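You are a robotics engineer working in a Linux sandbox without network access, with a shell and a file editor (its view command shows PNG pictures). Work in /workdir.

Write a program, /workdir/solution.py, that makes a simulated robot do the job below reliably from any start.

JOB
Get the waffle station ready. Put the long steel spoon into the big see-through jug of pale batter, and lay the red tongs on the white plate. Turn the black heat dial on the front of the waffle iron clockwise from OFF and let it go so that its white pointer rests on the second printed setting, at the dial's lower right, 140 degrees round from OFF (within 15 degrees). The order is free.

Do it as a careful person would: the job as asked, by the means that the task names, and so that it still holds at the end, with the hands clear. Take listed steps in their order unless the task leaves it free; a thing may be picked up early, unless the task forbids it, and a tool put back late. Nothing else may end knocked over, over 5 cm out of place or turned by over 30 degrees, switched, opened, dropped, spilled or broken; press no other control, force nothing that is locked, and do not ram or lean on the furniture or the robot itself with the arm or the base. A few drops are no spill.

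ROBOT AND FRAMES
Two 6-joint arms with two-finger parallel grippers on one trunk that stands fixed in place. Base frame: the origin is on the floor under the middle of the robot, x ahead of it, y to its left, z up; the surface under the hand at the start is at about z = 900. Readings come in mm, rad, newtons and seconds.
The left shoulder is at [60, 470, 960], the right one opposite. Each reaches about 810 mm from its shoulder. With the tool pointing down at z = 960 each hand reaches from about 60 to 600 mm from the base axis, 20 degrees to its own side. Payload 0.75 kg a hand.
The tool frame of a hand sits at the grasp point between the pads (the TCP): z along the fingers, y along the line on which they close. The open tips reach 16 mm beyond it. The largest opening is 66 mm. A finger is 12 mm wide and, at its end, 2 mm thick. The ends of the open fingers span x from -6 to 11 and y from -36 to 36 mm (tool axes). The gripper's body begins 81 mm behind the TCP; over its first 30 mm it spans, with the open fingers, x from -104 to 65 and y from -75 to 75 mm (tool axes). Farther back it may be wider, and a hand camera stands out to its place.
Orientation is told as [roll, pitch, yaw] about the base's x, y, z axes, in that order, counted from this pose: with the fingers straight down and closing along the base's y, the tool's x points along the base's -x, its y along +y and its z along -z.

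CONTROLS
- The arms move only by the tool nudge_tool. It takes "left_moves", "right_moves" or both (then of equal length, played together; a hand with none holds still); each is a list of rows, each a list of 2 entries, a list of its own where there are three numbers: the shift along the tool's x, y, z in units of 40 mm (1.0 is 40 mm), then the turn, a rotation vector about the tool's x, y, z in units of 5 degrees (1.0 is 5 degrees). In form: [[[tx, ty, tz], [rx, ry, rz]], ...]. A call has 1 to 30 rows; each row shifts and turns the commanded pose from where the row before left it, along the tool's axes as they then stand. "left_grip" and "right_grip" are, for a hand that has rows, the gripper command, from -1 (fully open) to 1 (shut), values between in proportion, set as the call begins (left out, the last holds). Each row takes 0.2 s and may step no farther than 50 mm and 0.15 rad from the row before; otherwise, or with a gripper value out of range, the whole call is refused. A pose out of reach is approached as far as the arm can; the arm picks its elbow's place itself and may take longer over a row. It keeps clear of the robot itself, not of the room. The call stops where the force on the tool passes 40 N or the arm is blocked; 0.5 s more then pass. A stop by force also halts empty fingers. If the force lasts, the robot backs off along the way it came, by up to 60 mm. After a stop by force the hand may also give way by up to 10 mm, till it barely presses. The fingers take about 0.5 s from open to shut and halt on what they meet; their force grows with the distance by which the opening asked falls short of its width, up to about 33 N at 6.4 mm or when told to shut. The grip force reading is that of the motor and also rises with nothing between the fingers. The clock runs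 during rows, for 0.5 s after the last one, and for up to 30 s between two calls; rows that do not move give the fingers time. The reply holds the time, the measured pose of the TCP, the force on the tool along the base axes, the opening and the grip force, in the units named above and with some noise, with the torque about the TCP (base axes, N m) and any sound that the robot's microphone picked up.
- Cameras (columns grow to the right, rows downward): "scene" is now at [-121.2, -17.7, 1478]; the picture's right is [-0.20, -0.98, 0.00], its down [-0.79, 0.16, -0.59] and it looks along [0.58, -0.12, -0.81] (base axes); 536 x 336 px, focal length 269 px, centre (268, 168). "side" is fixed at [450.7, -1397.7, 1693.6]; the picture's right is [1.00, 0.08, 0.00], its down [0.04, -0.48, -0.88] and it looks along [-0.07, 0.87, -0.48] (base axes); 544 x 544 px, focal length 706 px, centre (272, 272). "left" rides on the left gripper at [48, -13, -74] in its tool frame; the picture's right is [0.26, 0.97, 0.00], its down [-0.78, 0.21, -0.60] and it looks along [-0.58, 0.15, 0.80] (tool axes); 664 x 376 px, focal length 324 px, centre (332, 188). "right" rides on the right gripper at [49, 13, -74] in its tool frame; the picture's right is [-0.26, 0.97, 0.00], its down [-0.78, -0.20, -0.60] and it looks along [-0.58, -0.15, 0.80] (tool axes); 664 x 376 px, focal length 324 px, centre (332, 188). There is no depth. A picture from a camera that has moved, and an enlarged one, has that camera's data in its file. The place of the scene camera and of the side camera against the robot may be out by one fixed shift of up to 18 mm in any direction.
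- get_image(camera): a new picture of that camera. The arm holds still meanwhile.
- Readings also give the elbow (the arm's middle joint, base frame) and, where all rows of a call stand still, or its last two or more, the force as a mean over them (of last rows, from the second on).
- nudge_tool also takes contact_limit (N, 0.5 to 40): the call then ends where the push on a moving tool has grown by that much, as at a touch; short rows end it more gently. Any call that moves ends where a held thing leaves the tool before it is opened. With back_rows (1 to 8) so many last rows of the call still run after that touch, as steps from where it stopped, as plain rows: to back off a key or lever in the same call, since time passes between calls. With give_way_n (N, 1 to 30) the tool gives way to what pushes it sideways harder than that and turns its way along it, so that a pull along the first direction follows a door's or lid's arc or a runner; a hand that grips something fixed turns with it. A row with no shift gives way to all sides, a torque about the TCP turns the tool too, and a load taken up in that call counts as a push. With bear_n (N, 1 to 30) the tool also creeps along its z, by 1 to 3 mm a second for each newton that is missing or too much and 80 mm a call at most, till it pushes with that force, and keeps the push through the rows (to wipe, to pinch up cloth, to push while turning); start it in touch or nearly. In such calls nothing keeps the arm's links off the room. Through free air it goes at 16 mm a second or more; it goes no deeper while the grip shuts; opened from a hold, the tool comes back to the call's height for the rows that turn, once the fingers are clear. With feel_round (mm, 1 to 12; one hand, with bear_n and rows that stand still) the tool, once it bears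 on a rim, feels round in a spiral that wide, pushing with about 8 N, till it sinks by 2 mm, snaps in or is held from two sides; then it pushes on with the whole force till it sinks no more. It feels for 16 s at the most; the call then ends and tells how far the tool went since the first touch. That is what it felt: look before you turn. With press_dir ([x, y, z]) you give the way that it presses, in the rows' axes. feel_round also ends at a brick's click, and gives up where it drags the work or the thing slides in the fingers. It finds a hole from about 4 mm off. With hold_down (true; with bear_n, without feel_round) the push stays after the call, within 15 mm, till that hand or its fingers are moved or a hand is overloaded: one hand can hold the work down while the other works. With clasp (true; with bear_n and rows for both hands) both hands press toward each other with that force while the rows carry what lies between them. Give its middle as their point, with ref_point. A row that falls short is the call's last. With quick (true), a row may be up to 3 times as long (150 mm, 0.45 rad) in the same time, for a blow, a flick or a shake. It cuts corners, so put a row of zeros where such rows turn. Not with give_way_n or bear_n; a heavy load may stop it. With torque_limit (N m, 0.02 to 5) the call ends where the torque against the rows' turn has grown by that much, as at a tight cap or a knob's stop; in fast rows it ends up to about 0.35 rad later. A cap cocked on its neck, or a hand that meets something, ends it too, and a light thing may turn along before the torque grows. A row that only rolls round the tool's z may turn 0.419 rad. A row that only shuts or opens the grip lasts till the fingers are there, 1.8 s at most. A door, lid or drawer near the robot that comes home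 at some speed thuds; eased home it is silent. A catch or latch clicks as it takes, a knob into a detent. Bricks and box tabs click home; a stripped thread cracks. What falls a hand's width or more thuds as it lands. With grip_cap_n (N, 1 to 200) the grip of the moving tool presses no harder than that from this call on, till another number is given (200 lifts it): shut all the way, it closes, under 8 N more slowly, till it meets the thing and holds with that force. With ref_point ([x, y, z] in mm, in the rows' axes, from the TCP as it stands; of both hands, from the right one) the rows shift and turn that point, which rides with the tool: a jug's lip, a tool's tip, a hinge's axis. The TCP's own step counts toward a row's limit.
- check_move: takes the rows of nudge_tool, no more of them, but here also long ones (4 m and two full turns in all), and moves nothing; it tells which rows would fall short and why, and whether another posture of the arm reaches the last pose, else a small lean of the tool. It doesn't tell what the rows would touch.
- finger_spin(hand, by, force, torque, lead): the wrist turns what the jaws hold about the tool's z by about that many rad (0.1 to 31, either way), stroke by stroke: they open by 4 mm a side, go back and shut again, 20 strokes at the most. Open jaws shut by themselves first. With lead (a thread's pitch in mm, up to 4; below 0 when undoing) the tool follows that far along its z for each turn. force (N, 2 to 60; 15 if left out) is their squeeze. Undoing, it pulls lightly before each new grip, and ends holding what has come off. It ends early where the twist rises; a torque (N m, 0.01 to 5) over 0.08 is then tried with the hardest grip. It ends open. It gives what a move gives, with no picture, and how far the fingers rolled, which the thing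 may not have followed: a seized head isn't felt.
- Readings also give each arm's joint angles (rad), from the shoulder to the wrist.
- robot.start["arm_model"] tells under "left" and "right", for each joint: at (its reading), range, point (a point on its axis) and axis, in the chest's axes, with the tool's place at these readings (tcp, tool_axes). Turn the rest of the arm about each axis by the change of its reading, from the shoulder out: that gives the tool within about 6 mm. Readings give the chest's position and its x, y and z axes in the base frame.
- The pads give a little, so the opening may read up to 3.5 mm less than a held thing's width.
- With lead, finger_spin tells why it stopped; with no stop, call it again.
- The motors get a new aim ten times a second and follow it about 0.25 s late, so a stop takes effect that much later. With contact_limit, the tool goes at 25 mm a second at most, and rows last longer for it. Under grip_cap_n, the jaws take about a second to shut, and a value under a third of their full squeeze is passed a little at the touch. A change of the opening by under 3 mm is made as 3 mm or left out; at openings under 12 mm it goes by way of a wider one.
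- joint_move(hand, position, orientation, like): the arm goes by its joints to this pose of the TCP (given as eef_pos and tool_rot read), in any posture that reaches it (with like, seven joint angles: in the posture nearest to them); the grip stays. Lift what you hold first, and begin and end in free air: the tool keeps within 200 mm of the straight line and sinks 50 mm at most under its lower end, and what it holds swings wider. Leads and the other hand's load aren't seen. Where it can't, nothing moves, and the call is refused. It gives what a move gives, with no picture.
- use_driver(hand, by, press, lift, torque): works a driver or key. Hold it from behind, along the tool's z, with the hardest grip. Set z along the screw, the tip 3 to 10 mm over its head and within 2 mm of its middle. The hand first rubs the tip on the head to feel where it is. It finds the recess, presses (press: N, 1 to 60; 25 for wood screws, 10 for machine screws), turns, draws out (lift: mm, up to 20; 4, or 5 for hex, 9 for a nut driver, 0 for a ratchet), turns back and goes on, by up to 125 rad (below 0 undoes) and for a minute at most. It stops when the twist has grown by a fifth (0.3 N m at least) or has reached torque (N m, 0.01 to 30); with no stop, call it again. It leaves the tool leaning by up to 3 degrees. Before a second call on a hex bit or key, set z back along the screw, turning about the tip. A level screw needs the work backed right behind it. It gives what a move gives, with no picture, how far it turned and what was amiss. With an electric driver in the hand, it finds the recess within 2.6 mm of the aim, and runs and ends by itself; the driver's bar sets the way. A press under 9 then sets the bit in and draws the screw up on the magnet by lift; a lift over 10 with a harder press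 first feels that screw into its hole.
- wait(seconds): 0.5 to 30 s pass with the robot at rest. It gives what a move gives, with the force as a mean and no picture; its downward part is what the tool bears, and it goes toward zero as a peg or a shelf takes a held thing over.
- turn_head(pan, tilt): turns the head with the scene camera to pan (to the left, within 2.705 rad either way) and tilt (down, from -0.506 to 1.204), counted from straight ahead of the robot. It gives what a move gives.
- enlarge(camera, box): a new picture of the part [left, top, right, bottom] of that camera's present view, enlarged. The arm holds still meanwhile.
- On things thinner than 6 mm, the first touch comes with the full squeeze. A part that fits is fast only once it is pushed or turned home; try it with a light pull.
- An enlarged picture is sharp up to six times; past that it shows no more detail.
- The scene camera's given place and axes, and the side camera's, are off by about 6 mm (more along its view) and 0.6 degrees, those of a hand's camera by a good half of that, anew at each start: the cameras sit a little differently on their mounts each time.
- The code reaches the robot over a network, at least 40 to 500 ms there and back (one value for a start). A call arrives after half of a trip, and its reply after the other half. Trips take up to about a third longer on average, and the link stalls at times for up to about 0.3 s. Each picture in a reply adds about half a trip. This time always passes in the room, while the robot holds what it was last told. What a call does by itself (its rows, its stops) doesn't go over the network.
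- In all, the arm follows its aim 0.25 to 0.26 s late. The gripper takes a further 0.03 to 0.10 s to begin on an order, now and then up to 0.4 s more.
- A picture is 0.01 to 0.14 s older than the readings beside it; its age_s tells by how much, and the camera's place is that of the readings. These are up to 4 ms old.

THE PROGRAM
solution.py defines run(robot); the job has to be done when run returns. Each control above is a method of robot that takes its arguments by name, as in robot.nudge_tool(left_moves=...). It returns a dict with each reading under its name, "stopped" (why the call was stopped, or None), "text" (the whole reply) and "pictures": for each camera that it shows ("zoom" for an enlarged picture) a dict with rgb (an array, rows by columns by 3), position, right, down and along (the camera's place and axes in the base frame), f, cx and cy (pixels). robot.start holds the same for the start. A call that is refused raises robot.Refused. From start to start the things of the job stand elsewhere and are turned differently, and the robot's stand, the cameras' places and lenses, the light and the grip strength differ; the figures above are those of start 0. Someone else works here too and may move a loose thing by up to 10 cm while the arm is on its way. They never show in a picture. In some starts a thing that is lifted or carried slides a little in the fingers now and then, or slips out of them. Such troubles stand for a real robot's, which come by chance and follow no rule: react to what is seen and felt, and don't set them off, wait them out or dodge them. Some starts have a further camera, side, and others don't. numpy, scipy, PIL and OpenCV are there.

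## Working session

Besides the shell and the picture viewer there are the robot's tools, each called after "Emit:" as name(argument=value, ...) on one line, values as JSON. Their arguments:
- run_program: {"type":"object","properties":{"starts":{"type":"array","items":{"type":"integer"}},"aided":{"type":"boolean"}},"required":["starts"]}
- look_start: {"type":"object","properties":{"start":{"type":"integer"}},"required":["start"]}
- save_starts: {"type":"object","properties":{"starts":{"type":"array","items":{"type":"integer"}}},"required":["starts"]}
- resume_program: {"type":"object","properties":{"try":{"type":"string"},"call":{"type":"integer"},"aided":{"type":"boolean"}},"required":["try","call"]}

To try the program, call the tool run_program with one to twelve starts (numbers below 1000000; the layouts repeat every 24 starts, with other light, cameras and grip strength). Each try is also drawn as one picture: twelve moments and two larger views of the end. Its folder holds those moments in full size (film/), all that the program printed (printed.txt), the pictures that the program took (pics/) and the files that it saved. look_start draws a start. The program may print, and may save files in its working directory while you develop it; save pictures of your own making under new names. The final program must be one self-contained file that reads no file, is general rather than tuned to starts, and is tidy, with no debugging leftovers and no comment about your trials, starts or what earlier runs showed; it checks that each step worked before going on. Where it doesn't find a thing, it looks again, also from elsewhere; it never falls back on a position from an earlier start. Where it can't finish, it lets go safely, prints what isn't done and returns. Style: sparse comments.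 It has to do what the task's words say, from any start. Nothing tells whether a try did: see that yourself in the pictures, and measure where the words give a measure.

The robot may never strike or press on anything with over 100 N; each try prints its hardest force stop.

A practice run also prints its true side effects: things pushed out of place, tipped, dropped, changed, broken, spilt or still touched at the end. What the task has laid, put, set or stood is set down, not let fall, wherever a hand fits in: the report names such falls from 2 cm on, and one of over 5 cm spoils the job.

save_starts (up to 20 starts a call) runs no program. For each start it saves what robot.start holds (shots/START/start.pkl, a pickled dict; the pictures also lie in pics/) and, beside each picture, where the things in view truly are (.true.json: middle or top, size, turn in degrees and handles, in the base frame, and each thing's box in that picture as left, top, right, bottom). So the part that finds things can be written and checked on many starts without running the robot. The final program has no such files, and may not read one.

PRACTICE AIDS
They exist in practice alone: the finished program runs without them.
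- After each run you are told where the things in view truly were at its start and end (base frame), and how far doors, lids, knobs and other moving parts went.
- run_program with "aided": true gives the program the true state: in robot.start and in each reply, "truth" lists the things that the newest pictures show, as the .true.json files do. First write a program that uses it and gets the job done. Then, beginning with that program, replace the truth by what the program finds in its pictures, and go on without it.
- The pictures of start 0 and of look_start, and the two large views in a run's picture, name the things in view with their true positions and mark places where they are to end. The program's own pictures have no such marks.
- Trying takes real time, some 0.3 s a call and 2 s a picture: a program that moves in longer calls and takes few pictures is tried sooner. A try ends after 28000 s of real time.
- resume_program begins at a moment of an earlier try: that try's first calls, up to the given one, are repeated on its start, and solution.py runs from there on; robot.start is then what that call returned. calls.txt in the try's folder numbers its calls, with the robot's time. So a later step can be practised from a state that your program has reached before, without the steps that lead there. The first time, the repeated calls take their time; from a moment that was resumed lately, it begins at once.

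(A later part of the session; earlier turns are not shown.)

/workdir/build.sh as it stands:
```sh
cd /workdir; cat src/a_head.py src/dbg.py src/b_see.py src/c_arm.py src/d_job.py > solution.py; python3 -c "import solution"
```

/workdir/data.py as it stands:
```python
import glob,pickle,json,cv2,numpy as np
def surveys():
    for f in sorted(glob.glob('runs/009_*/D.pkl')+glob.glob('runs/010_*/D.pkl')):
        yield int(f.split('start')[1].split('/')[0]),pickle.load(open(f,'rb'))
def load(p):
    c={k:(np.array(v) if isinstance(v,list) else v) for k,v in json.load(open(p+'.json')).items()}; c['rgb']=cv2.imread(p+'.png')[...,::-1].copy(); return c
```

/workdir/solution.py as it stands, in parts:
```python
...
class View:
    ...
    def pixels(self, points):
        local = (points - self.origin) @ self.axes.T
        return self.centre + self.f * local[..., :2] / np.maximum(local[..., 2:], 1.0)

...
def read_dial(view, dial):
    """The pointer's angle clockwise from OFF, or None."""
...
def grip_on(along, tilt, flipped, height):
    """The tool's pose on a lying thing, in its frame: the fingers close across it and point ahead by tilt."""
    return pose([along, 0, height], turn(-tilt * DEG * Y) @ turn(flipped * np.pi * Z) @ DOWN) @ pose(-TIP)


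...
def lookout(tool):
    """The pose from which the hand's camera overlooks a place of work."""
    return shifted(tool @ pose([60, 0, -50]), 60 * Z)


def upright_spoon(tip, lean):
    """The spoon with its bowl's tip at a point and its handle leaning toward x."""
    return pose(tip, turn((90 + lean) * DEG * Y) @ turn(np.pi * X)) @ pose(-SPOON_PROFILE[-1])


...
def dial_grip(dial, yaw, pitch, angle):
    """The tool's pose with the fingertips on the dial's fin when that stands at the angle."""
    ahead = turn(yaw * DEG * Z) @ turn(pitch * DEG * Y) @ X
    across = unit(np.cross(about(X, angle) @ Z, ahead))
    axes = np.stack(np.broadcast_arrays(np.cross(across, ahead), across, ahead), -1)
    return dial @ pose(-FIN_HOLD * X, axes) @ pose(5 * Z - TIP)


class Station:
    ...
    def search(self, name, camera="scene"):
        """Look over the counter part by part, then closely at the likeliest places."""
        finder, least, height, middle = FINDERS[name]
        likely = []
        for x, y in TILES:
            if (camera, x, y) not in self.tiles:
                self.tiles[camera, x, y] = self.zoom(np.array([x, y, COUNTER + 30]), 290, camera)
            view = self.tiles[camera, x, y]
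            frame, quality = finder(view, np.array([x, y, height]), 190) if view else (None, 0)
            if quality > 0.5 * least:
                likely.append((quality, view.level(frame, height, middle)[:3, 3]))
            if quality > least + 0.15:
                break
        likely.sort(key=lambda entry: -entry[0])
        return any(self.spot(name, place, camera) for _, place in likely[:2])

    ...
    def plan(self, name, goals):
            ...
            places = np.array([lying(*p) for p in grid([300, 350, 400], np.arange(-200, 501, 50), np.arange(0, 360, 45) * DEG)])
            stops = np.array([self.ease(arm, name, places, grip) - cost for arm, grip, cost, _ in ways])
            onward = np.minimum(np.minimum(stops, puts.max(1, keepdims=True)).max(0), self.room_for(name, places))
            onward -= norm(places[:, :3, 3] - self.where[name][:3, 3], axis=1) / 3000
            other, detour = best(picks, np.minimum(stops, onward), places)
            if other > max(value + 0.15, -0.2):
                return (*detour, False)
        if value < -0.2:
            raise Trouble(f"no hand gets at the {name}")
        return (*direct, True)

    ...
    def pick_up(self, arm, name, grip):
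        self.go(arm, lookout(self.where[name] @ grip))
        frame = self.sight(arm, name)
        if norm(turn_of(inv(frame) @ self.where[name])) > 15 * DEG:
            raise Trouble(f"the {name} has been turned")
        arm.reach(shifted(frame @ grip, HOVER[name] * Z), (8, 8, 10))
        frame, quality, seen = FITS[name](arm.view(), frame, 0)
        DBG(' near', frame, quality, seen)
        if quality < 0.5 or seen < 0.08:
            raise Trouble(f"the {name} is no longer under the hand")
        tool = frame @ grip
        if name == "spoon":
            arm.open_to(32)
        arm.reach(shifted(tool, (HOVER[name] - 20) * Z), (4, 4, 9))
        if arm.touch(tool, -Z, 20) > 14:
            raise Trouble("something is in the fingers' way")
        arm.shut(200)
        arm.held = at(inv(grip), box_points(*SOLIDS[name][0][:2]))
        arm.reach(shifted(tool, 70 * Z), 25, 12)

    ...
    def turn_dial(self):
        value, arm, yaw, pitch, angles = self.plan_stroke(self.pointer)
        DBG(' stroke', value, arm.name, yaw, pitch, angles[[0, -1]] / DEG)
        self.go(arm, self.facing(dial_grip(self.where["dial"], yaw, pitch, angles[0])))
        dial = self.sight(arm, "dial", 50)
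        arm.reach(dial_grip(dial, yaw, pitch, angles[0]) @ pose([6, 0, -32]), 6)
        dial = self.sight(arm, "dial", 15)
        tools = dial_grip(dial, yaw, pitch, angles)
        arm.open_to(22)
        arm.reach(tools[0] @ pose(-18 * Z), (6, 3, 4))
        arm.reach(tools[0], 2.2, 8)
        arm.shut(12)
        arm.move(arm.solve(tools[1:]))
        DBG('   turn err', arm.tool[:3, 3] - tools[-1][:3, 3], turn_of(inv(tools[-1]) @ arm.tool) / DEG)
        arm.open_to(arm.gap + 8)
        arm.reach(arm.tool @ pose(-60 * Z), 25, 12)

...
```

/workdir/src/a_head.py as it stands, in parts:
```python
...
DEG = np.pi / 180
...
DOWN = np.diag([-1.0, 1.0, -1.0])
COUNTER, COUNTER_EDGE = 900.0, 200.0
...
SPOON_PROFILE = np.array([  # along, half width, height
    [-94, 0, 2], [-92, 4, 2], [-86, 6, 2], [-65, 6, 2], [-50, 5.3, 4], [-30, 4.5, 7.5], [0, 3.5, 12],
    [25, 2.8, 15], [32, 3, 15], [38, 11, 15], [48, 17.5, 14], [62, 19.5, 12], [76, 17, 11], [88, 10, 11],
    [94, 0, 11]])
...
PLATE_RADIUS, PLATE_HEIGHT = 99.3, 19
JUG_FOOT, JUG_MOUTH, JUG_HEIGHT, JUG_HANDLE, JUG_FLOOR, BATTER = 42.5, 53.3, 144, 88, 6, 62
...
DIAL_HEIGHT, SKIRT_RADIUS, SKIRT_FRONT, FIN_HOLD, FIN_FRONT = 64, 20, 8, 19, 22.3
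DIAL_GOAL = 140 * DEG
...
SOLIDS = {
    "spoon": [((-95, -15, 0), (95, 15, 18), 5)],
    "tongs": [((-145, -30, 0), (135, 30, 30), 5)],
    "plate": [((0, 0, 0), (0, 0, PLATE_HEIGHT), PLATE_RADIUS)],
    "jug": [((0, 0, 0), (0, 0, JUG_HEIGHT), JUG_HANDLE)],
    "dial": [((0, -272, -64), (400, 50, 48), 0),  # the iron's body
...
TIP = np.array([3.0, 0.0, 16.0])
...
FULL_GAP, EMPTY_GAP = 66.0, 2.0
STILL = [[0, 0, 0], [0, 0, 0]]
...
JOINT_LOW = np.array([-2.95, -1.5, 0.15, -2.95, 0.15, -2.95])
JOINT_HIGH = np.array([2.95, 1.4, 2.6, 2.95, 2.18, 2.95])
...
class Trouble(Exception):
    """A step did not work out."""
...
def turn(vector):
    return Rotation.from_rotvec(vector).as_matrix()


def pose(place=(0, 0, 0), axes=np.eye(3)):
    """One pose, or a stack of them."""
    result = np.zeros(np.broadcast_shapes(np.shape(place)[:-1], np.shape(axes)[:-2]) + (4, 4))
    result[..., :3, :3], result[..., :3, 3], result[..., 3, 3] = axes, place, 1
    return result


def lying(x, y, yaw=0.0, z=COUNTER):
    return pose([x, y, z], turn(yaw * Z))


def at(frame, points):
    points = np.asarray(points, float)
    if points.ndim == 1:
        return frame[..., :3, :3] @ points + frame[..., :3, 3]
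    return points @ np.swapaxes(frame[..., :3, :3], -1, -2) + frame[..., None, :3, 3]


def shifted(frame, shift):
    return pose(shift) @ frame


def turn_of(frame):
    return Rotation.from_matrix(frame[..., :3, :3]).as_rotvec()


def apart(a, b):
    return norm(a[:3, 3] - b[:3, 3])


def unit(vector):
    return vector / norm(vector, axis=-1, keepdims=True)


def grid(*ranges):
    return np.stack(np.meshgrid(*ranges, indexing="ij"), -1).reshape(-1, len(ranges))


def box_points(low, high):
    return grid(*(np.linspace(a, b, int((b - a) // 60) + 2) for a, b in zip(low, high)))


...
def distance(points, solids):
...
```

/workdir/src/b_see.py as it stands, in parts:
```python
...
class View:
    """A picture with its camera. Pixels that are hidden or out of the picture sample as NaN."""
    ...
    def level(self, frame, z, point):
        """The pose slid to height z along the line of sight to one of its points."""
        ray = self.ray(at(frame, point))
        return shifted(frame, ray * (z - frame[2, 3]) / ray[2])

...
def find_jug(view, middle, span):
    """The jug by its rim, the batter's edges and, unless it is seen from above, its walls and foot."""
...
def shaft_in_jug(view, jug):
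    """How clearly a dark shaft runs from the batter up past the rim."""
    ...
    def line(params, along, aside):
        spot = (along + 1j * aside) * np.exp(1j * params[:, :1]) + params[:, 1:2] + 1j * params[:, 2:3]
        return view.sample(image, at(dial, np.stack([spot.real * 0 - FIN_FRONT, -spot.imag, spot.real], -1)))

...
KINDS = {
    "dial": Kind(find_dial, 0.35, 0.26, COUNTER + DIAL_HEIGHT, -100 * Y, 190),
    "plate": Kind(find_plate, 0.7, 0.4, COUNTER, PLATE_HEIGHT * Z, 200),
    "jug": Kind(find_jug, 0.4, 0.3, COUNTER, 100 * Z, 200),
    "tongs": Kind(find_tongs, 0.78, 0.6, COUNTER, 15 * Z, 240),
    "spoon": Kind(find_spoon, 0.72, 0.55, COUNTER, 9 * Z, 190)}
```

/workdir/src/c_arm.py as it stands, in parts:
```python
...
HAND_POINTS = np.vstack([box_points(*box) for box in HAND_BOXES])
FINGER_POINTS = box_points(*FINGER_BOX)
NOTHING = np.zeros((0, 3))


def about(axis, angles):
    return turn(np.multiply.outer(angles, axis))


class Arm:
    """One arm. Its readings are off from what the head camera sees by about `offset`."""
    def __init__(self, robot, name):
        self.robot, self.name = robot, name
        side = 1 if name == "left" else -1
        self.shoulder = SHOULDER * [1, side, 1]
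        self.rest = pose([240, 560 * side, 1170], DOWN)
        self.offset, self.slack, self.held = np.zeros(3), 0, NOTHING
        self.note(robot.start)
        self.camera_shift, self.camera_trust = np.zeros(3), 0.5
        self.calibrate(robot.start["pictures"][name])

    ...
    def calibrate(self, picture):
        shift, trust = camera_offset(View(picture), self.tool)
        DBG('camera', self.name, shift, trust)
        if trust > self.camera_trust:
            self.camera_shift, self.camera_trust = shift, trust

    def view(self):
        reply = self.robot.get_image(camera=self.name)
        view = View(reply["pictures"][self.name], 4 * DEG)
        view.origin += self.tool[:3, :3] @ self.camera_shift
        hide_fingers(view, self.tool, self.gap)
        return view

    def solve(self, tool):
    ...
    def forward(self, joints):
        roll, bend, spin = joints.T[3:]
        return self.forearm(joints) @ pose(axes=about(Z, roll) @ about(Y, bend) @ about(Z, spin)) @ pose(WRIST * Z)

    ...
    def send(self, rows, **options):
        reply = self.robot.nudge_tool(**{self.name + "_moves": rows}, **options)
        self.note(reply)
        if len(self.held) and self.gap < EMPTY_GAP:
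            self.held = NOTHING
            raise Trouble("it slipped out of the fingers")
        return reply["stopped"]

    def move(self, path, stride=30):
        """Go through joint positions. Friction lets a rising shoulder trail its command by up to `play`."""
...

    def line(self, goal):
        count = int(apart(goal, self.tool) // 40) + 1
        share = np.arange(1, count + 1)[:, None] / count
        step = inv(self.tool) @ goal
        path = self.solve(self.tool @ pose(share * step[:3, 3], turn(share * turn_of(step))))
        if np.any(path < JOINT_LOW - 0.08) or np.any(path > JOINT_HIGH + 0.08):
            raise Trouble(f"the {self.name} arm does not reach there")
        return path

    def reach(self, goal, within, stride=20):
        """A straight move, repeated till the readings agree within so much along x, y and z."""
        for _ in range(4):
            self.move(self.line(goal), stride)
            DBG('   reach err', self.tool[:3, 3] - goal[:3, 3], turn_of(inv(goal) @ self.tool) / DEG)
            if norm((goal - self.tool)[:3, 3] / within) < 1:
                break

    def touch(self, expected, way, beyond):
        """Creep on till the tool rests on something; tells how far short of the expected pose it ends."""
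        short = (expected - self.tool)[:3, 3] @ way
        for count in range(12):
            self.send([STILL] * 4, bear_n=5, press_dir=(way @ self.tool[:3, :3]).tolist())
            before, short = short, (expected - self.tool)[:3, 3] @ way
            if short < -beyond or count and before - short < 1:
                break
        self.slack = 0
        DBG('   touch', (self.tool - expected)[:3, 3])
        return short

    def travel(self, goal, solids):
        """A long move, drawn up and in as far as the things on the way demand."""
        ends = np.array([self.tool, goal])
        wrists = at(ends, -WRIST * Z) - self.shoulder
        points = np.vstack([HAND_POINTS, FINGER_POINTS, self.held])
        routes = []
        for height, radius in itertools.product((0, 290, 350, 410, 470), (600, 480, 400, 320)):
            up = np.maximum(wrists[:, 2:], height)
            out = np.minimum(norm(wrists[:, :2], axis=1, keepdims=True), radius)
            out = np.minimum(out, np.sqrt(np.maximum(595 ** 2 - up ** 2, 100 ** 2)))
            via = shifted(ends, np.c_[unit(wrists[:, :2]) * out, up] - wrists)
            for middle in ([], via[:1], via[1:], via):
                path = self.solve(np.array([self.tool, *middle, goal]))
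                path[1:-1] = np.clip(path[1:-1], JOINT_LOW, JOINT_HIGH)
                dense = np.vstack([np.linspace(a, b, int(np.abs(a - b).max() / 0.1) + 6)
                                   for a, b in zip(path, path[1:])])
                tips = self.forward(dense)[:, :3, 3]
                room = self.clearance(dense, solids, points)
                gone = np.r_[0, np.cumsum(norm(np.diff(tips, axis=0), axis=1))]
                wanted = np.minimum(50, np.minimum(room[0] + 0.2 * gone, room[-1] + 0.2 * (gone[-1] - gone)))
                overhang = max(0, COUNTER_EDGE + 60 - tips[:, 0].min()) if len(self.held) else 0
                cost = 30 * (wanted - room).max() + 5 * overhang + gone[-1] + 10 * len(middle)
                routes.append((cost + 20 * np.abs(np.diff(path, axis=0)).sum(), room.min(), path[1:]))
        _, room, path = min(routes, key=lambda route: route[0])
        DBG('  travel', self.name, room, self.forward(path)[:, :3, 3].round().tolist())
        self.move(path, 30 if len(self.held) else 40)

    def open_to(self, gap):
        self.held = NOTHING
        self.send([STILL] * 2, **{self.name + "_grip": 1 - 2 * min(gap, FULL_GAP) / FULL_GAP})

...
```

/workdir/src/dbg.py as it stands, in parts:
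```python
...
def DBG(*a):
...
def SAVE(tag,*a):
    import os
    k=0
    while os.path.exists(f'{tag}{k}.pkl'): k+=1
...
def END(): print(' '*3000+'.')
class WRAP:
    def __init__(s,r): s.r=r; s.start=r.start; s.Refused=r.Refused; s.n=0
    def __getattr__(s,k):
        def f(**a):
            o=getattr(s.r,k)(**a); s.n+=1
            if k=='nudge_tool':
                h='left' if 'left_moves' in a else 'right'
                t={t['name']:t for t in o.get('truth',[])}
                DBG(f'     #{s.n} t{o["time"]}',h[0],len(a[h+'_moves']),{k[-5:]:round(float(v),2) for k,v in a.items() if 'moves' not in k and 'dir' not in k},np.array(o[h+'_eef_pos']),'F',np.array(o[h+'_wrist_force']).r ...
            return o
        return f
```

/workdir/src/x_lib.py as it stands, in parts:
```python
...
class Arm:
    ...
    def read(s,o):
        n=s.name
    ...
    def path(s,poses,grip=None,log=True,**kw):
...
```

```bash
cd /workdir && cat > /tmp/t.py <<'E'
import sys; sys.path.insert(0,'/workdir')
exec(open('src/a_head.py').read()+open('src/dbg.py').read()+open('src/b_see.py').read())
from data import *
o=[]
for n,D in surveys():
    t=D['truth']['batter jug']; F=lying(*t['centre'][:2],t['yaw']*DEG)@pose([-16,0,0]); v=View(D['batter jug'])
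    F,q=find_jug(v,F[:3,3],50); o.append(round(float(shaft_in_jug(v,v.level(F,900,100*Z))),2))
print(o)
E
python3 /tmp/t.py
python3 - <<'E'
def sub(f,a,b,n=1):
    s=open(f).read(); assert s.count(a)>=1,(f,a); open(f,'w').write(s.replace(a,b) if n==0 else s.replace(a,b,n))
C='/workdir/src/c_arm.py'
sub(C,'''NOTHING = np.zeros((0, 3))
''','''OUTLINES = {name: box_points(*SOLIDS[name][0][:2]) for name in ("tongs", "spoon")}
''')
sub(C,'''        self.offset, self.slack, self.held = np.zeros(3), 0, NOTHING
''','''        self.offset, self.slack = np.zeros(3), 0
        self.load, self.grip = None, None
''')
sub(C,'''        reply = self.robot.get_image(camera=self.name)
        view = View(reply["pictures"][self.name], 4 * DEG)
''','''        picture = self.robot.get_image(camera=self.name)["pictures"][self.name]
        if self.camera_trust < 0.8 and self.gap > FULL_GAP - 1:
            self.calibrate(picture)
        view = View(picture, 4 * DEG)
''')
sub(C,'''        if len(self.held) and self.gap < EMPTY_GAP:
            self.held = NOTHING
            raise Trouble("it slipped out of the fingers")
        return reply["stopped"]
''','''        if reply["stopped"]:
            self.slack = 0
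        if self.load and self.gap < EMPTY_GAP:
            lost, self.load = self.load, None
            raise Trouble(f"the {lost} slipped out of the fingers")
        return reply["stopped"]
''')
sub(C,'''        points = np.vstack([HAND_POINTS, FINGER_POINTS, self.held])
''','''        points = np.vstack([HAND_POINTS, FINGER_POINTS])
        if self.load:
            points = np.vstack([points, at(inv(self.grip), OUTLINES[self.load])])
''')
sub(C,"if len(self.held) else","if self.load else",0)
s=open(C).read(); i=s.index('    def open_to(')
open(C,'w').write(s[:i]+'''    def back_off(self, shift):
        self.move(self.line(shifted(self.tool, shift), 0.2), 12)

    def roll(self, angle, pivot):
        """Roll the tool about a line through the pivot. A stop by force eases the strain, so it goes on."""
        goal = self.joints[5] + angle
        for _ in range(3):
            count = int(abs(goal - self.joints[5]) / 0.12) + 1
            rows = [[[0, 0, 0], [0, 0, (goal - self.joints[5]) / count / (5 * DEG)]]] * count
            if not self.send(rows, ref_point=list(pivot), **OPT) or self.gap < EMPTY_GAP:
                break

    def open_to(self, gap):
        self.load = None
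        self.send([STILL] * 2, **{self.name + "_grip": 1 - 2 * min(gap, FULL_GAP) / FULL_GAP})

    def shut(self, force, widest):
        for _ in range(3):
            if not self.send([STILL] * 6, grip_cap_n=force, **{self.name + "_grip": 1}):
                break
        if not EMPTY_GAP < self.gap < widest:
            raise Trouble("the fingers found no proper hold")


''')
sub(C,"def line(self, goal):","def line(self, goal, leeway=0.08):")
sub(C,"JOINT_LOW - 0.08) or np.any(path > JOINT_HIGH + 0.08)","JOINT_LOW - leeway) or np.any(path > JOINT_HIGH + leeway)")
E
python3 -c "
import pickle,numpy as np
s=pickle.load(open('/workdir/shots/0/start.pkl','rb')); print([ (j['range']) for j in s['arm_model']['left']['joints']] if 'joints' in s['arm_model']['left'] else s['arm_model']['left'])"; cat t12.py
```

```text
[0.03, 0.14, 0.26, 0.06, 0.17, 0.2, 0.22, 0.08, 0.21, 0.06, 0.02, 0.02, 0.18, 0.12, 0.07, 0.09, 0.23, 0.19, 0.08, 0.04, 0.12, 0.07, 0.04, 0.06]
{'at': [0.00035, -0.3351, 0.0, 1.58598, 0.00157, 1.90101, -0.00367], 'range': [[-3.05433, 3.05433], [-1.81514, 1.22173], [0.0, 0.0], [0.03491, 3.10669], [-3.05433, 3.05433], [-1.8326, 2.19911], [-3.05433, 3.05433]], 'point': [[60.0, 470.0, -48.0], [60.0, 470.0, 0.0], [60.0, 470.0, 0.0], [17.6, 470.0, 302.9], [207.5, 470.0, 365.8], [302.4, 469.9, 397.2], [301.3, 469.8, 292.5]], 'axis': [[0.0, 0.0, -1.0], [0.0003, 1.0, 0.0], [0.0, 0.0, 0.0], [0.0003, 1.0, 0.0], [-0.9493, 0.0003, -0.3145], [0.0008, 1.0, -0.0016], [0.0103, 0.0015, 0.9999]], 'slides': [False, False, False, False, False, False, False], 'tcp': [300.4, 469.6, 197.5], 'tool_axes': [[-0.9999, 0.0037, 0.0095], [0.0037, 1.0, -0.0016], [-0.0095, -0.0015, -1.0]]}
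import time,sys,pickle
import solution as S
from solution import *
from data import surveys
class R: start=pickle.load(open('shots/0/start.pkl','rb'))
st=Station(R)
for i,D in surveys():
    T=D['truth']; L=lambda n: lying(*T[n]['centre'][:2],T[n]['yaw']*DEG)
    st.where={'dial':pose(T['waffle heat dial']['pivot']),'plate':pose(L('side plate')[:3,3]),'jug':pose(at(L('batter jug'),[-16,0,0])),'tongs':L('tongs')@pose([0,-16,0]),'spoon':L('spoon')}
    log=[]; S.DBG=lambda *a: log.append(f'{a[2][0]} g{a[3]} {a[4]:.2f} p{a[5]:.2f}')
    t0=time.time()
    f=lambda r: f'{r[0]:.2f} {r[1].name[0]} y{r[2]} p{r[3]} {r[4][[0,-1]]/DEG}'
    d0=f(st.plan_stroke(0))
    a=st.plan('tongs',st.where['plate']@pose(TONGS_RAISED * Z, about(Z, np.arange(0, 360, 15) * DEG)))
    st.where['tongs']=a[2]
    d1=f(st.plan_stroke(0)); log.append('|')
    b=st.plan('spoon',st.where['jug']@pose(axes=about(Z, np.arange(-90, 91, 10) * DEG)) @ SPOON_IN_JUG)
    print(i%24,d0,'/',d1,'|',a[3],b[3],*log,b[0].solve(b[2]@b[1]),round(time.time()-t0,1))
```

```bash
cd /workdir && cat > src/d_job.py <<'E'
# ---------------------------------------------------------------- the job

TILES = [(x, y) for y in (0, 340, -340) for x in (340, 570)]
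FREE_PLACES = np.array([lying(*p) for p in grid([300, 350, 400], range(-400, 501, 50), np.arange(0, 360, 45) * DEG)])
TONGS_RAISED = 14
PIVOT = TIP - 3.5 * Z
TRIES = 6
TASKS = {"tongs": "tongs on the plate", "dial": "dial on its second setting", "spoon": "spoon in the jug"}

# The close fit, the height for the last look, the opening to come down with and the widest hold that counts.
Handling = namedtuple("Handling", "fit hover opening widest")
HANDLING = {"tongs": Handling(fit_tongs, 48, FULL_GAP, 24), "spoon": Handling(fit_spoon, 36, 32, 15)}


def grip_on(along, tilt, flipped, height):
    """The tool's pose on a lying thing, in its frame: the fingers close across it and point ahead by tilt."""
    return pose([along, 0, height], turn(-tilt * DEG * Y) @ turn(flipped * np.pi * Z) @ DOWN) @ pose(-TIP)


# Ways to hold each thing: the pose, what speaks against it, and whether the thing can go to its goal so.
GRIPS = {
    "tongs": [(grip_on(along, tilt, flipped, 4), abs(tilt) / 150 + abs(along + 20) / 150, True)
              for along in (-20, -50) for tilt in (0, -15, 15, -30, 30) for flipped in (0, 1)],
    "spoon": [(grip_on(-40, tilt, flipped, 2), (33 - tilt) / 80 + 0.25 * (1 - flipped), True)
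              for tilt in (33, 25) for flipped in (0, 1)]
             + [(grip_on(-10, tilt, flipped, 1), abs(tilt) / 150, False)
                for tilt in (0, -25, 25) for flipped in (0, 1)]}


def lookout(tool):
    """The pose from which the hand's camera overlooks a place of work."""
    return shifted(tool @ pose([70, 0, -50]), 60 * Z)


def upright_spoon(tip, lean):
    """The spoon with its bowl's tip at a point and its handle leaning toward x."""
    return pose(tip, turn((90 + lean) * DEG * Y) @ turn(np.pi * X)) @ pose(-SPOON_PROFILE[-1])


SPOON_IN_JUG = upright_spoon([-16, 0, JUG_FLOOR], 18)
SPOON_LIFT = inv(SPOON_IN_JUG) @ upright_spoon([0, 0, JUG_HEIGHT + 35], 0)


def dial_grip(dial, yaw, pitch, angle):
    """The tool's pose with the fingertips on the dial's fin when that stands at the angle."""
    ahead = turn(yaw * DEG * Z) @ turn(pitch * DEG * Y) @ X
    across = unit(np.cross(about(X, angle) @ Z, ahead))
    axes = np.stack(np.broadcast_arrays(np.cross(across, ahead), across, ahead), -1)
    return dial @ pose(-FIN_HOLD * X, axes) @ pose(-PIVOT)


class Scene:
    """What the head camera knows of the things."""

    def __init__(self, robot):
        self.robot = robot
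        self.cameras = {name: View(picture) for name, picture in robot.start["pictures"].items()}
        self.where, self.seen, self.tiles = {}, set(), {}
        self.pan, self.pointer, self.spoon_in_jug = None, None, False

    def turn_head(self, pan):
        if pan != self.pan:
            self.robot.turn_head(pan=pan, tilt=0.8)
            self.cameras["scene"] = View(self.robot.get_image(camera="scene")["pictures"]["scene"])
            self.pan, self.tiles = pan, {}

    def zoom(self, point, radius, camera="scene"):
        view = self.cameras[camera]
        middle, half = view.pixels(point), radius * view.f / ((point - view.origin) @ view.axes[2])
        size = np.array(view.hidden.shape[::-1])
        if half < 0 or np.any(middle < 0) or np.any(middle > size):
            return None
        box = np.clip([middle - [half, 0.63 * half], middle + [half, 0.63 * half]], 0, size)
        return View(self.robot.enlarge(camera=camera, box=box.astype(int).ravel().tolist())["pictures"]["zoom"])

    def on_plate(self, place, radius=PLATE_RADIUS):
        return "plate" in self.where and norm(place[:2] - self.where["plate"][:2, 3]) < radius

    def spot(self, name, place, camera="scene", span=50, share=1.0):
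        """Look closely for a thing at a place; at least that share of it should be in view."""
        kind = KINDS[name]
        place = np.r_[place[:2], kind.height + TONGS_RAISED * (name in HANDLING and self.on_plate(place))]
        view = self.zoom(place + kind.middle, kind.radius, camera)
        frame, quality = kind.find(view, place, span) if view else (None, 0)
        DBG(' spot' if share == 1 else ' stays', name, place, quality, frame)
        if quality < share * kind.least:
            return False
        self.seen.add(name)
        if name == "dial":
            self.pointer = read_dial(view, frame)
            self.where[name] = pose(view.level(frame, place[2], 0 * Z)[:3, 3])
        else:
            self.where[name] = view.level(frame, place[2], kind.middle)
        if name == "jug":
            DBG(' shaft', shaft_in_jug(view, self.where[name]))
            self.spoon_in_jug = shaft_in_jug(view, self.where[name]) > 0.45
        return True

    def search(self, name, camera="scene"):
        """Look over the counter part by part, then closely at the likeliest places."""
        kind, likely = KINDS[name], []
        for x, y in TILES:
            if (camera, x, y) not in self.tiles:
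                self.tiles[camera, x, y] = self.zoom(np.array([x, y, COUNTER + 30]), 290, camera)
            view = self.tiles[camera, x, y]
            frame, quality = kind.find(view, np.array([x, y, kind.height]), 190) if view else (None, 0)
            if quality > 0.5 * kind.least:
                likely.append((quality, view.level(frame, kind.height, kind.middle)[:3, 3]))
            if quality > kind.least + 0.15:
                break
        likely.sort(key=lambda entry: -entry[0])
        return any(self.spot(name, place, camera) for _, place in likely[:2])

    def locate(self, name):
        self.turn_head(0.0)
        if name in self.where and self.spot(name, self.where[name][:3, 3]):
            return
        for pan in (0.0, 0.45, -0.45):
            self.turn_head(pan)
            if self.search(name):
                return
        if "side" in self.cameras:
            self.search(name, "side")

    def survey(self):
        self.seen, self.tiles, self.pointer, self.spoon_in_jug = set(), {}, None, False
        for name in KINDS:
            if name != "spoon" or not self.spoon_in_jug:
                self.locate(name)
        self.turn_head(0.0)

    def need(self, *names):
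        for name in names:
            if name not in self.seen:
                raise Trouble(f"the {name} cannot be seen")

    def stays(self, name):
        """Whether a thing still stands where it did. The hand may hide a part of it."""
        before = self.where[name]
        if not self.spot(name, before[:3, 3], span=120, share=0.6):
            raise Trouble(f"the {name} can no longer be seen")
        return apart(before, self.where[name]) < 10

    def solids(self, *left_out):
        found = [] if "counter" in left_out else [(np.eye(4), (0, -2000, 0), (2000, 2000, COUNTER), 0)]
        for name, frame in self.where.items():
            if name not in left_out:
                found += [(frame, *solid) for solid in SOLIDS[name]]
        return found

    def room_for(self, name, frames, *left_out):
        points = at(frames, OUTLINES[name])
        free = distance(points, self.solids(name, "counter", *left_out))
        return np.minimum(np.minimum(free, points[..., 0] - COUNTER_EDGE + 20).min(-1) / 40, 1)


class Station(Scene):
    def __init__(self, robot):
        super().__init__(robot)
        self.arms = [Arm(robot, "left"), Arm(robot, "right")]
        self.tongs_laid = False

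    # ---- planning

    def ease(self, arm, name, grip, frames):
        tools, solids = frames @ grip, self.solids(name)
        return np.minimum(arm.ease(tools, solids), arm.ease(lookout(tools), solids))

    def goals(self, name):
        if name == "tongs":
            return self.where["plate"] @ pose(TONGS_RAISED * Z, about(Z, np.arange(0, 360, 15) * DEG))
        return self.where["jug"] @ pose(axes=about(Z, np.arange(-90, 91, 10) * DEG)) @ SPOON_IN_JUG

    def rate_goals(self, arm, name, grip, start):
        goals = self.goals(name)
        if name == "tongs":
            value = np.minimum(self.ease(arm, name, grip, goals), self.room_for(name, goals, "plate"))
        else:
            solids = self.solids(name, "jug")
            value = np.minimum(arm.ease(goals @ grip, solids), arm.ease(goals @ SPOON_LIFT @ grip, solids))
        joints = arm.solve(goals @ grip)
        return value - 0.02 * np.abs(joints - arm.solve(start)).sum(-1) - 0.08 * np.abs(joints[:, 3])

    def best_goal(self, arm):
        values = self.rate_goals(arm, arm.load, arm.grip, arm.tool)
        if values.max() < -0.5:
            raise Trouble(f"the goal of the {arm.load} is out of reach with this hold")
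        return self.goals(arm.load)[np.argmax(values)]

    def plan(self, name):
        """Arm, grip, the pose to bring the thing to, and whether that is a goal or a handier place on the way."""
        here = self.where[name]
        ways = [(arm, *grip) for arm in self.arms for grip in GRIPS[name]]
        picks = np.array([[self.ease(arm, name, grip, here) - cost] for arm, grip, cost, _ in ways])
        puts = np.array([self.rate_goals(arm, name, grip, here @ grip) - (cost if final else 9)
                         for arm, grip, cost, final in ways])

        def best(ends, frames):
            both = np.minimum(picks, ends)
            way, index = np.unravel_index(np.argmax(both + 0.2 * (picks + ends)), both.shape)
            DBG(' plan', name, ways[way][0].name, way % len(GRIPS[name]), both[way, index], picks[way, 0], frames[index])
            return both[way, index], (*ways[way][:2], frames[index])

        value, direct = best(puts, self.goals(name))
        if value < 0.4:
            stops = np.array([self.ease(arm, name, grip, FREE_PLACES) - cost for arm, grip, cost, _ in ways])
            onward = np.minimum(np.minimum(stops, puts.max(1, keepdims=True)).max(0), self.room_for(name, FREE_PLACES))
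            other, detour = best(np.minimum(stops, onward - apart(FREE_PLACES, here) / 3000), FREE_PLACES)
            if other > max(value + 0.15, -0.2):
                return (*detour, False)
        if value < -0.2:
            raise Trouble(f"no hand gets at the {name}")
        return (*direct, True)

    def plan_stroke(self, arms):
        """The best way to turn the dial toward its goal in one stroke."""
        solids, strokes = self.solids(), []
        for arm, pitch, yaw, flip, share in itertools.product(
                arms, (24, 29, 34, 40), range(-30, 31, 5), (0, np.pi), (1, 0.5)):
            angles = np.linspace(self.pointer, self.pointer + share * (DIAL_GOAL - self.pointer), 8) + flip
            tools = dial_grip(self.where["dial"], yaw, pitch, angles)
            if np.abs(np.diff(arm.solve(shifted(tools, arm.offset)), axis=0)).max() < 1:
                value = arm.ease(tools, solids).min() - pitch / 60 - abs(yaw) / 70 - 0.6 * (1 - share)
                strokes.append((value, arm, yaw, pitch, angles))
        DBG(' stroke', *[(s[0], s[1].name, s[2], s[3], s[4][[0, -1]] / DEG) for s in [max(strokes, key=lambda stroke: stroke[0])]][0])
        return max(strokes, key=lambda stroke: stroke[0])[1:]

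    # ---- handling

    def go(self, arm, tool):
        arm.travel(shifted(tool, arm.offset), self.solids(arm.load))

    def sight(self, arm, name, span, *heading):
        """Find a thing with the hand's camera, which tells how far that arm's readings are off there."""
        kind, known, view = KINDS[name], self.where[name], arm.view()
        frame, quality = kind.find(view, known[:3, 3] + arm.offset, span, *heading)
        DBG(' sight', name, quality, frame, None if frame is None else (frame - known)[:3, 3])
        if quality < kind.least_near:
            raise Trouble(f"the hand's camera does not find the {name}")
        arm.offset = ((frame if name == "dial" else view.level(frame, known[2, 3], kind.middle)) - known)[:3, 3]
        return frame

    def pick_up(self, arm, name, grip):
        how, known = HANDLING[name], self.where[name]
        self.go(arm, lookout(known @ grip))
        frame = self.sight(arm, name, 60, turn_of(known)[2])
        arm.reach(pose(known[:3, 3] + arm.offset + how.hover * Z, frame[:3, :3]) @ grip, (8, 8, 10))
        view = arm.view()
        frame, quality, share = how.fit(view, frame, 0)
        DBG(' near', frame, quality, share)
        if quality < 0.55 or share < 0.08:
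            raise Trouble(f"the {name} cannot be seen under the hand")
        tool = view.level(frame, known[2, 3], at(grip, TIP) + KINDS[name].middle) @ grip
        if how.opening < FULL_GAP:
            arm.open_to(how.opening)
        try:
            arm.reach(shifted(tool, (how.hover - 18) * Z), (4, 4, 9))
            if arm.touch(tool, -Z, 24) > 20:
                raise Trouble("something is in the fingers' way")
            arm.shut(200, how.widest)
            arm.load, arm.grip = name, grip
        finally:
            if not arm.load:
                arm.open_to(how.opening)
            arm.back_off(75 * Z)
        LOOK(self, arm)

    def set_down(self, arm, goal):
        """Lower the load from just above a place till it rests, and let it go."""
        name = arm.load
        if abs(arm.touch(shifted(goal @ arm.grip, arm.offset), -Z, 30)) > 30:
            raise Trouble(f"the {name} did not come to rest")
        self.where[name] = goal
        for gap in np.linspace(arm.gap, HANDLING[name].opening, 4)[1:]:
            arm.open_to(gap)
        arm.back_off(75 * Z)

    def hover(self, arm, goal):
        arm.reach(shifted(goal @ arm.grip, arm.offset + 22 * Z), (6, 6, 10), 15)

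    def lay_aside(self, arm, place=None):
        if place is None:
            values = np.minimum(self.ease(arm, arm.load, arm.grip, FREE_PLACES), self.room_for(arm.load, FREE_PLACES))
            place = FREE_PLACES[np.argmax(values - apart(FREE_PLACES, arm.tool) / 2000)]
        self.go(arm, shifted(place @ arm.grip, 80 * Z))
        self.hover(arm, place)
        self.set_down(arm, place)

    def move_tongs(self):
        self.need("tongs", "plate")
        arm, grip, goal, final = self.plan("tongs")
        self.tongs_laid = False
        self.pick_up(arm, "tongs", grip)
        if not final:
            return self.lay_aside(arm, goal)
        for _ in range(4):
            goal = self.best_goal(arm)
            self.go(arm, lookout(goal @ grip))
            if not self.stays("plate"):
                continue
            with suppress(Trouble):
                self.sight(arm, "plate", 45)
            self.hover(arm, goal)
            LOOK(self, arm)
            if self.stays("plate"):
                self.set_down(arm, goal)
                self.tongs_laid = True
                return
        raise Trouble("the plate keeps moving")

    def offset_at_jug(self, arm, tool):
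        """The arm's offset over the jug, taken with the empty hand, or None."""
        joints = arm.solve(tool if tool[2, 0] > 0 else tool @ pose(axes=turn(np.pi * Z)))
        self.go(arm, shifted(arm.forward(np.clip(joints, JOINT_LOW + 0.1, JOINT_HIGH - 0.1)), -40 * Z))
        offset = None
        with suppress(Trouble):
            self.sight(arm, "jug", 60)
            offset = arm.offset
        if not self.stays("jug"):
            raise Trouble("the jug has been moved")
        return offset

    def move_spoon(self):
        self.need("spoon", "jug")
        arm, grip, goal, final = self.plan("spoon")
        offset = self.offset_at_jug(arm, goal @ SPOON_LIFT @ grip) if final else None
        self.pick_up(arm, "spoon", grip)
        if not final:
            return self.lay_aside(arm, goal)
        if offset is not None:
            arm.offset = offset
        for _ in range(4):
            goal = self.best_goal(arm)
            over = goal @ SPOON_LIFT @ grip
            self.go(arm, over)
            arm.reach(shifted(over, arm.offset), 4)
            LOOK(self, arm)
            if not self.stays("jug"):
                continue
            try:
                self.hover(arm, goal)
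                if abs(arm.touch(shifted(goal @ grip, arm.offset), -Z, 16)) < 26 and self.stays("jug"):
                    arm.open_to(24)
                    self.where["spoon"] = goal
                    return arm.back_off(50 * (Z - arm.tool[:3, 2]))
            finally:
                if arm.load:
                    arm.reach(shifted(over, arm.offset), 20, 12)
        raise Trouble("the spoon does not go into the jug")

    def turn_dial(self):
        self.need("dial")
        if self.pointer is None:
            raise Trouble("the dial's pointer cannot be read")
        arm, yaw, pitch, angles = self.plan_stroke(self.arms)
        self.go(arm, dial_grip(self.where["dial"], yaw, pitch, angles[0]) @ pose(-75 * Z, turn(14 * DEG * Y)))
        dial = self.sight(arm, "dial", 50)
        arm.reach(dial_grip(dial, yaw, pitch, angles[0]) @ pose([6, 0, -32]), 6)
        tools = dial_grip(self.sight(arm, "dial", 15), yaw, pitch, angles)
        arm.open_to(24)
        try:
            arm.reach(tools[0] @ pose(-16 * Z), (5, 3, 3))
            arm.move(arm.line(tools[0]), 8)
            DBG('   on fin', arm.tool[:3, 3] - tools[0][:3, 3])
            arm.shut(10, 17)
            arm.roll(turn_of(inv(tools[0]) @ tools[-1])[2] + turn_of(inv(arm.tool) @ tools[0])[2], PIVOT)
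            DBG('   turn err', arm.tool[:3, 3] - tools[-1][:3, 3], turn_of(inv(tools[-1]) @ arm.tool) / DEG)
        finally:
            arm.open_to(28)
            arm.back_off(-60 * arm.tool[:3, 2])

    def clear(self):
        """Lay down what is still held and bring the open hands out of the way."""
        for arm in self.arms:
            if arm.load:
                self.lay_aside(arm)
            if apart(arm.tool, arm.rest) > 40:
                arm.travel(arm.rest, self.solids())
            if arm.gap < FULL_GAP - 3:
                arm.open_to(FULL_GAP)
            arm.offset = np.zeros(3)

    def let_go(self):
        """The last resort: lower a load where it is."""
        for arm in self.arms:
            if arm.load:
                arm.touch(shifted(arm.tool, (COUNTER - arm.tool[2, 3]) * Z), -Z, 0)
                arm.open_to(FULL_GAP)
                arm.back_off(75 * Z)

    def undone(self):
        done = {"tongs": self.tongs_laid and "tongs" in self.seen and self.on_plate(self.where["tongs"][:3, 3], 45),
                "dial": self.pointer is not None and abs(self.pointer - DIAL_GOAL) < 9 * DEG,
                "spoon": self.spoon_in_jug}
        order = ["tongs", "dial", "spoon"]
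        if {"dial", "plate", "tongs"} <= self.seen:
            front = shifted(self.where["dial"], -150 * X)
            if apart(self.where["plate"], front) < apart(self.where["tongs"], front):
                order = ["dial", "tongs", "spoon"]
        return [name for name in order if not done[name] and name in ONLY]


def run(robot):
    station = Station(WRAP(robot))
    steps = {"tongs": station.move_tongs, "dial": station.turn_dial, "spoon": station.move_spoon}
    tries = Counter()
    for _ in range(len(steps) * TRIES + 4):
        try:
            station.clear()
            station.survey()
            todo = [name for name in station.undone() if tries[name] < TRIES]
            if not todo:
                break
            name = min(todo, key=lambda step: tries[step] // 3)
            tries[name] += 1
            steps[name]()
        except (Trouble, robot.Refused) as trouble:
            print("Trouble:", trouble)
    with suppress(Trouble, robot.Refused):
        station.let_go()
    for name in station.undone():
        print("Not done:", TASKS[name])
    END()
E
python3 - <<'E'
def sub(f,a,b,n=1):
    s=open(f).read(); assert s.count(a)>=1,(f,a); open(f,'w').write(s.replace(a,b) if n==0 else s.replace(a,b,n))
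sub('/workdir/src/a_head.py',"return norm(a[:3, 3] - b[:3, 3])","return norm((a - b)[..., :3, 3], axis=-1)")
sub('/workdir/src/c_arm.py',"for count in range(12):","for count in range(60):")
sub('/workdir/src/dbg.py',"class WRAP:",'''OPT={}
ONLY=['dial']
def LOOK(st,arm):
    if arm.load:
        r=st.robot.r.get_image(camera=arm.name); t={t['name']:t for t in r.get('truth',[])}.get(arm.load,{})
        F=shifted(arm.tool,-arm.offset)@inv(arm.grip)
        DBG(' look',arm.load,F[:3,3],t.get('centre'),t.get('size'))
        v=View(r['pictures'][arm.name]); v.origin+=arm.tool[:3,:3]@arm.camera_shift
        SAVE('hand_'+arm.load,v,arm.tool,arm.grip,arm.gap)
        if arm.load=='spoon' and F[2,3]>1080: SAVE('held',st.zoom(F[:3,3],190),F,st.where['jug'],arm.grip)
class WRAP:''')
sub('/workdir/src/dbg.py',"        return f","        return f\n\n")
E
bash build.sh; cat > t12.py <<'E'
import time,sys,pickle
import solution as S
from solution import *
from data import surveys
class R: start=pickle.load(open('shots/0/start.pkl','rb'))
st=Station(R); S.ONLY=list(TASKS)
for i,D in surveys():
    T=D['truth']; L=lambda n: lying(*T[n]['centre'][:2],T[n]['yaw']*DEG)
    st.where={'dial':pose(T['waffle heat dial']['pivot']),'plate':pose(L('side plate')[:3,3]),'jug':pose(at(L('batter jug'),[-16,0,0])),'tongs':L('tongs')@pose([0,-16,0]),'spoon':L('spoon')}
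    st.seen=set(st.where); st.pointer=0
    log=[]; S.DBG=lambda *a: log.append(f'{a[2][0]} g{a[3]} {a[4]:.2f}' if 'plan' in a[0] else f'[{a[1]:.2f} {a[2][0]} y{a[3]} p{a[4]} {a[5][1]-a[5][0]:.0f}]')
    first=st.undone()[0]; st.plan_stroke(st.arms)
    a=st.plan('tongs'); st.where['tongs']=a[2]
    st.plan_stroke(st.arms)
    b=st.plan('spoon')
    print(i%24,st.where['dial'][:2,3].round(),first[0],*log)
E
python3 t12.py | sort -n
```

```text
0 [539. -19.] t [-0.18 l y0 p34 140] r g0 0.96 [0.44 l y0 p29 140] l g1 0.84
camera left [ 0.4  0.8 -2.3] 0.97
camera right [1.7 3.7 4. ] 0.87
1 [539.  31.] t [0.16 l y-25 p29 140] r g1 0.97 [0.44 l y0 p29 140] l g1 0.94
2 [589.  81.] t [-0.18 l y0 p34 140] r g1 -0.30 l g4 0.88 [0.44 l y0 p29 140] l g1 0.94
3 [539.  31.] t [-0.17 l y-20 p34 70] r g3 0.74 [0.44 l y0 p29 140] l g1 0.60
4 [539. -19.] t [0.22 l y0 p29 70] r g1 0.96 [0.44 l y0 p29 140] l g3 0.54
5 [539.  31.] t [0.30 l y-15 p29 140] r g1 0.97 [0.44 l y0 p29 140] l g3 0.39 l g4 0.92
6 [539. -19.] t [-0.00 l y-30 p29 140] r g1 0.96 [0.44 l y0 p29 140] l g1 -0.17 l g5 0.96
7 [539.  31.] d [0.12 l y-10 p34 140] l g4 0.74 [-0.23 l y-25 p34 70] l g1 0.93
8 [589. -19.] t [0.05 l y-30 p29 140] r g1 0.97 [0.36 l y-10 p29 140] l g1 0.94
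9 [539.  81.] t [-0.18 l y0 p34 140] r g8 -0.04 l g1 0.87 [0.22 l y0 p29 70] l g1 0.93
10 [539.  31.] t [-0.08 l y-30 p29 140] r g1 0.88 [0.44 l y0 p29 140] l g1 0.96
11 [539.  81.] t [0.22 l y0 p29 70] r g8 0.69 [0.44 l y0 p29 140] l g3 0.21 l g5 0.90
12 [539. -19.] t [-0.05 l y0 p34 140] r g0 0.93 [0.44 l y0 p29 140] l g1 -0.17 l g4 0.94
13 [539.  31.] t [-0.06 l y-25 p34 140] r g0 0.94 [0.44 l y0 p29 140] l g1 0.93
14 [539. -19.] t [0.25 r y0 p34 140] r g1 0.95 [0.44 l y0 p29 140] l g3 -0.27 l g6 0.83
15 [539.  31.] t [-0.11 l y0 p34 140] r g4 0.81 [0.44 l y0 p29 140] l g3 0.38 l g6 0.83
16 [539. -19.] t [-0.14 r y-10 p40 140] r g3 0.82 [0.44 l y0 p29 140] l g3 0.86
17 [539. -69.] t [-0.07 l y-5 p24 140] r g3 0.82 [0.19 r y-10 p34 140] l g1 0.91
18 [539.  31.] t [-0.14 l y-15 p34 70] r g1 0.95 [0.44 l y0 p29 140] l g1 0.92
19 [539. -69.] t [-0.22 r y0 p40 140] r g2 0.72 [0.29 r y0 p34 140] l g3 0.83
20 [539.  31.] t [0.44 l y0 p29 140] r g0 0.94 [0.44 l y0 p29 140] l g1 0.92
21 [589. -19.] t [0.29 r y0 p34 140] r g0 0.97 [0.36 l y-10 p29 140] l g1 0.91
22 [539.  31.] t [0.44 l y0 p29 140] r g1 0.96 [0.44 l y0 p29 140] l g3 0.44
23 [539. -19.] t [0.06 l y0 p34 140] r g3 0.70 [0.44 l y0 p29 140] l g3 0.06 l g4 0.94
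```

```bash
cd /workdir && sed -i "s/^ONLY=.*/ONLY=['tongs','dial','spoon']/" src/dbg.py && sed -i 's/kind.find(view, known\[:3, 3\] + arm.offset, span, \*heading)/kind.find(view, known[:3, 3] + arm.offset, span, *heading)/; s/self.sight(arm, "plate", 45)/self.sight(arm, "plate", 90)/' src/d_job.py && bash build.sh && cat > sum.sh <<'E'
cd /workdir; p=${2:-$(ls runs | tail -1 | cut -c1-3)}
for d in runs/${p}_*; do echo -n "== ${d#runs/}: "; grep -v '^[. ]*$' $d/printed.txt | grep -E "${1:-Trouble|Not done|touch|turn err|on fin|sight|stopped|heard|Error|near}" | sed -e 's/  */ /g' -e 's/\[ /[/g' -e 's/ \]/]/g' -e 's/sight \([a-z]* [0-9.]*\) .*/\1/' -e 's/near \[[^]]*\]\[[^]]*\] \([0-9.]*\).*/n \1/' -e 's/\(plan.*\) \[.*/\1/' -e 's/touch \[[^ ]* [^ ]* \([^]]*\)\]/T\1/' -e 's/\(spot\|stays\) \([a-z]*\) \[[^]]*\] \([-0-9.]*\).*/\2 \3/' | cut -c1-170 | tr '\n' ';'; echo; done
E
```

```text
(no output)
```

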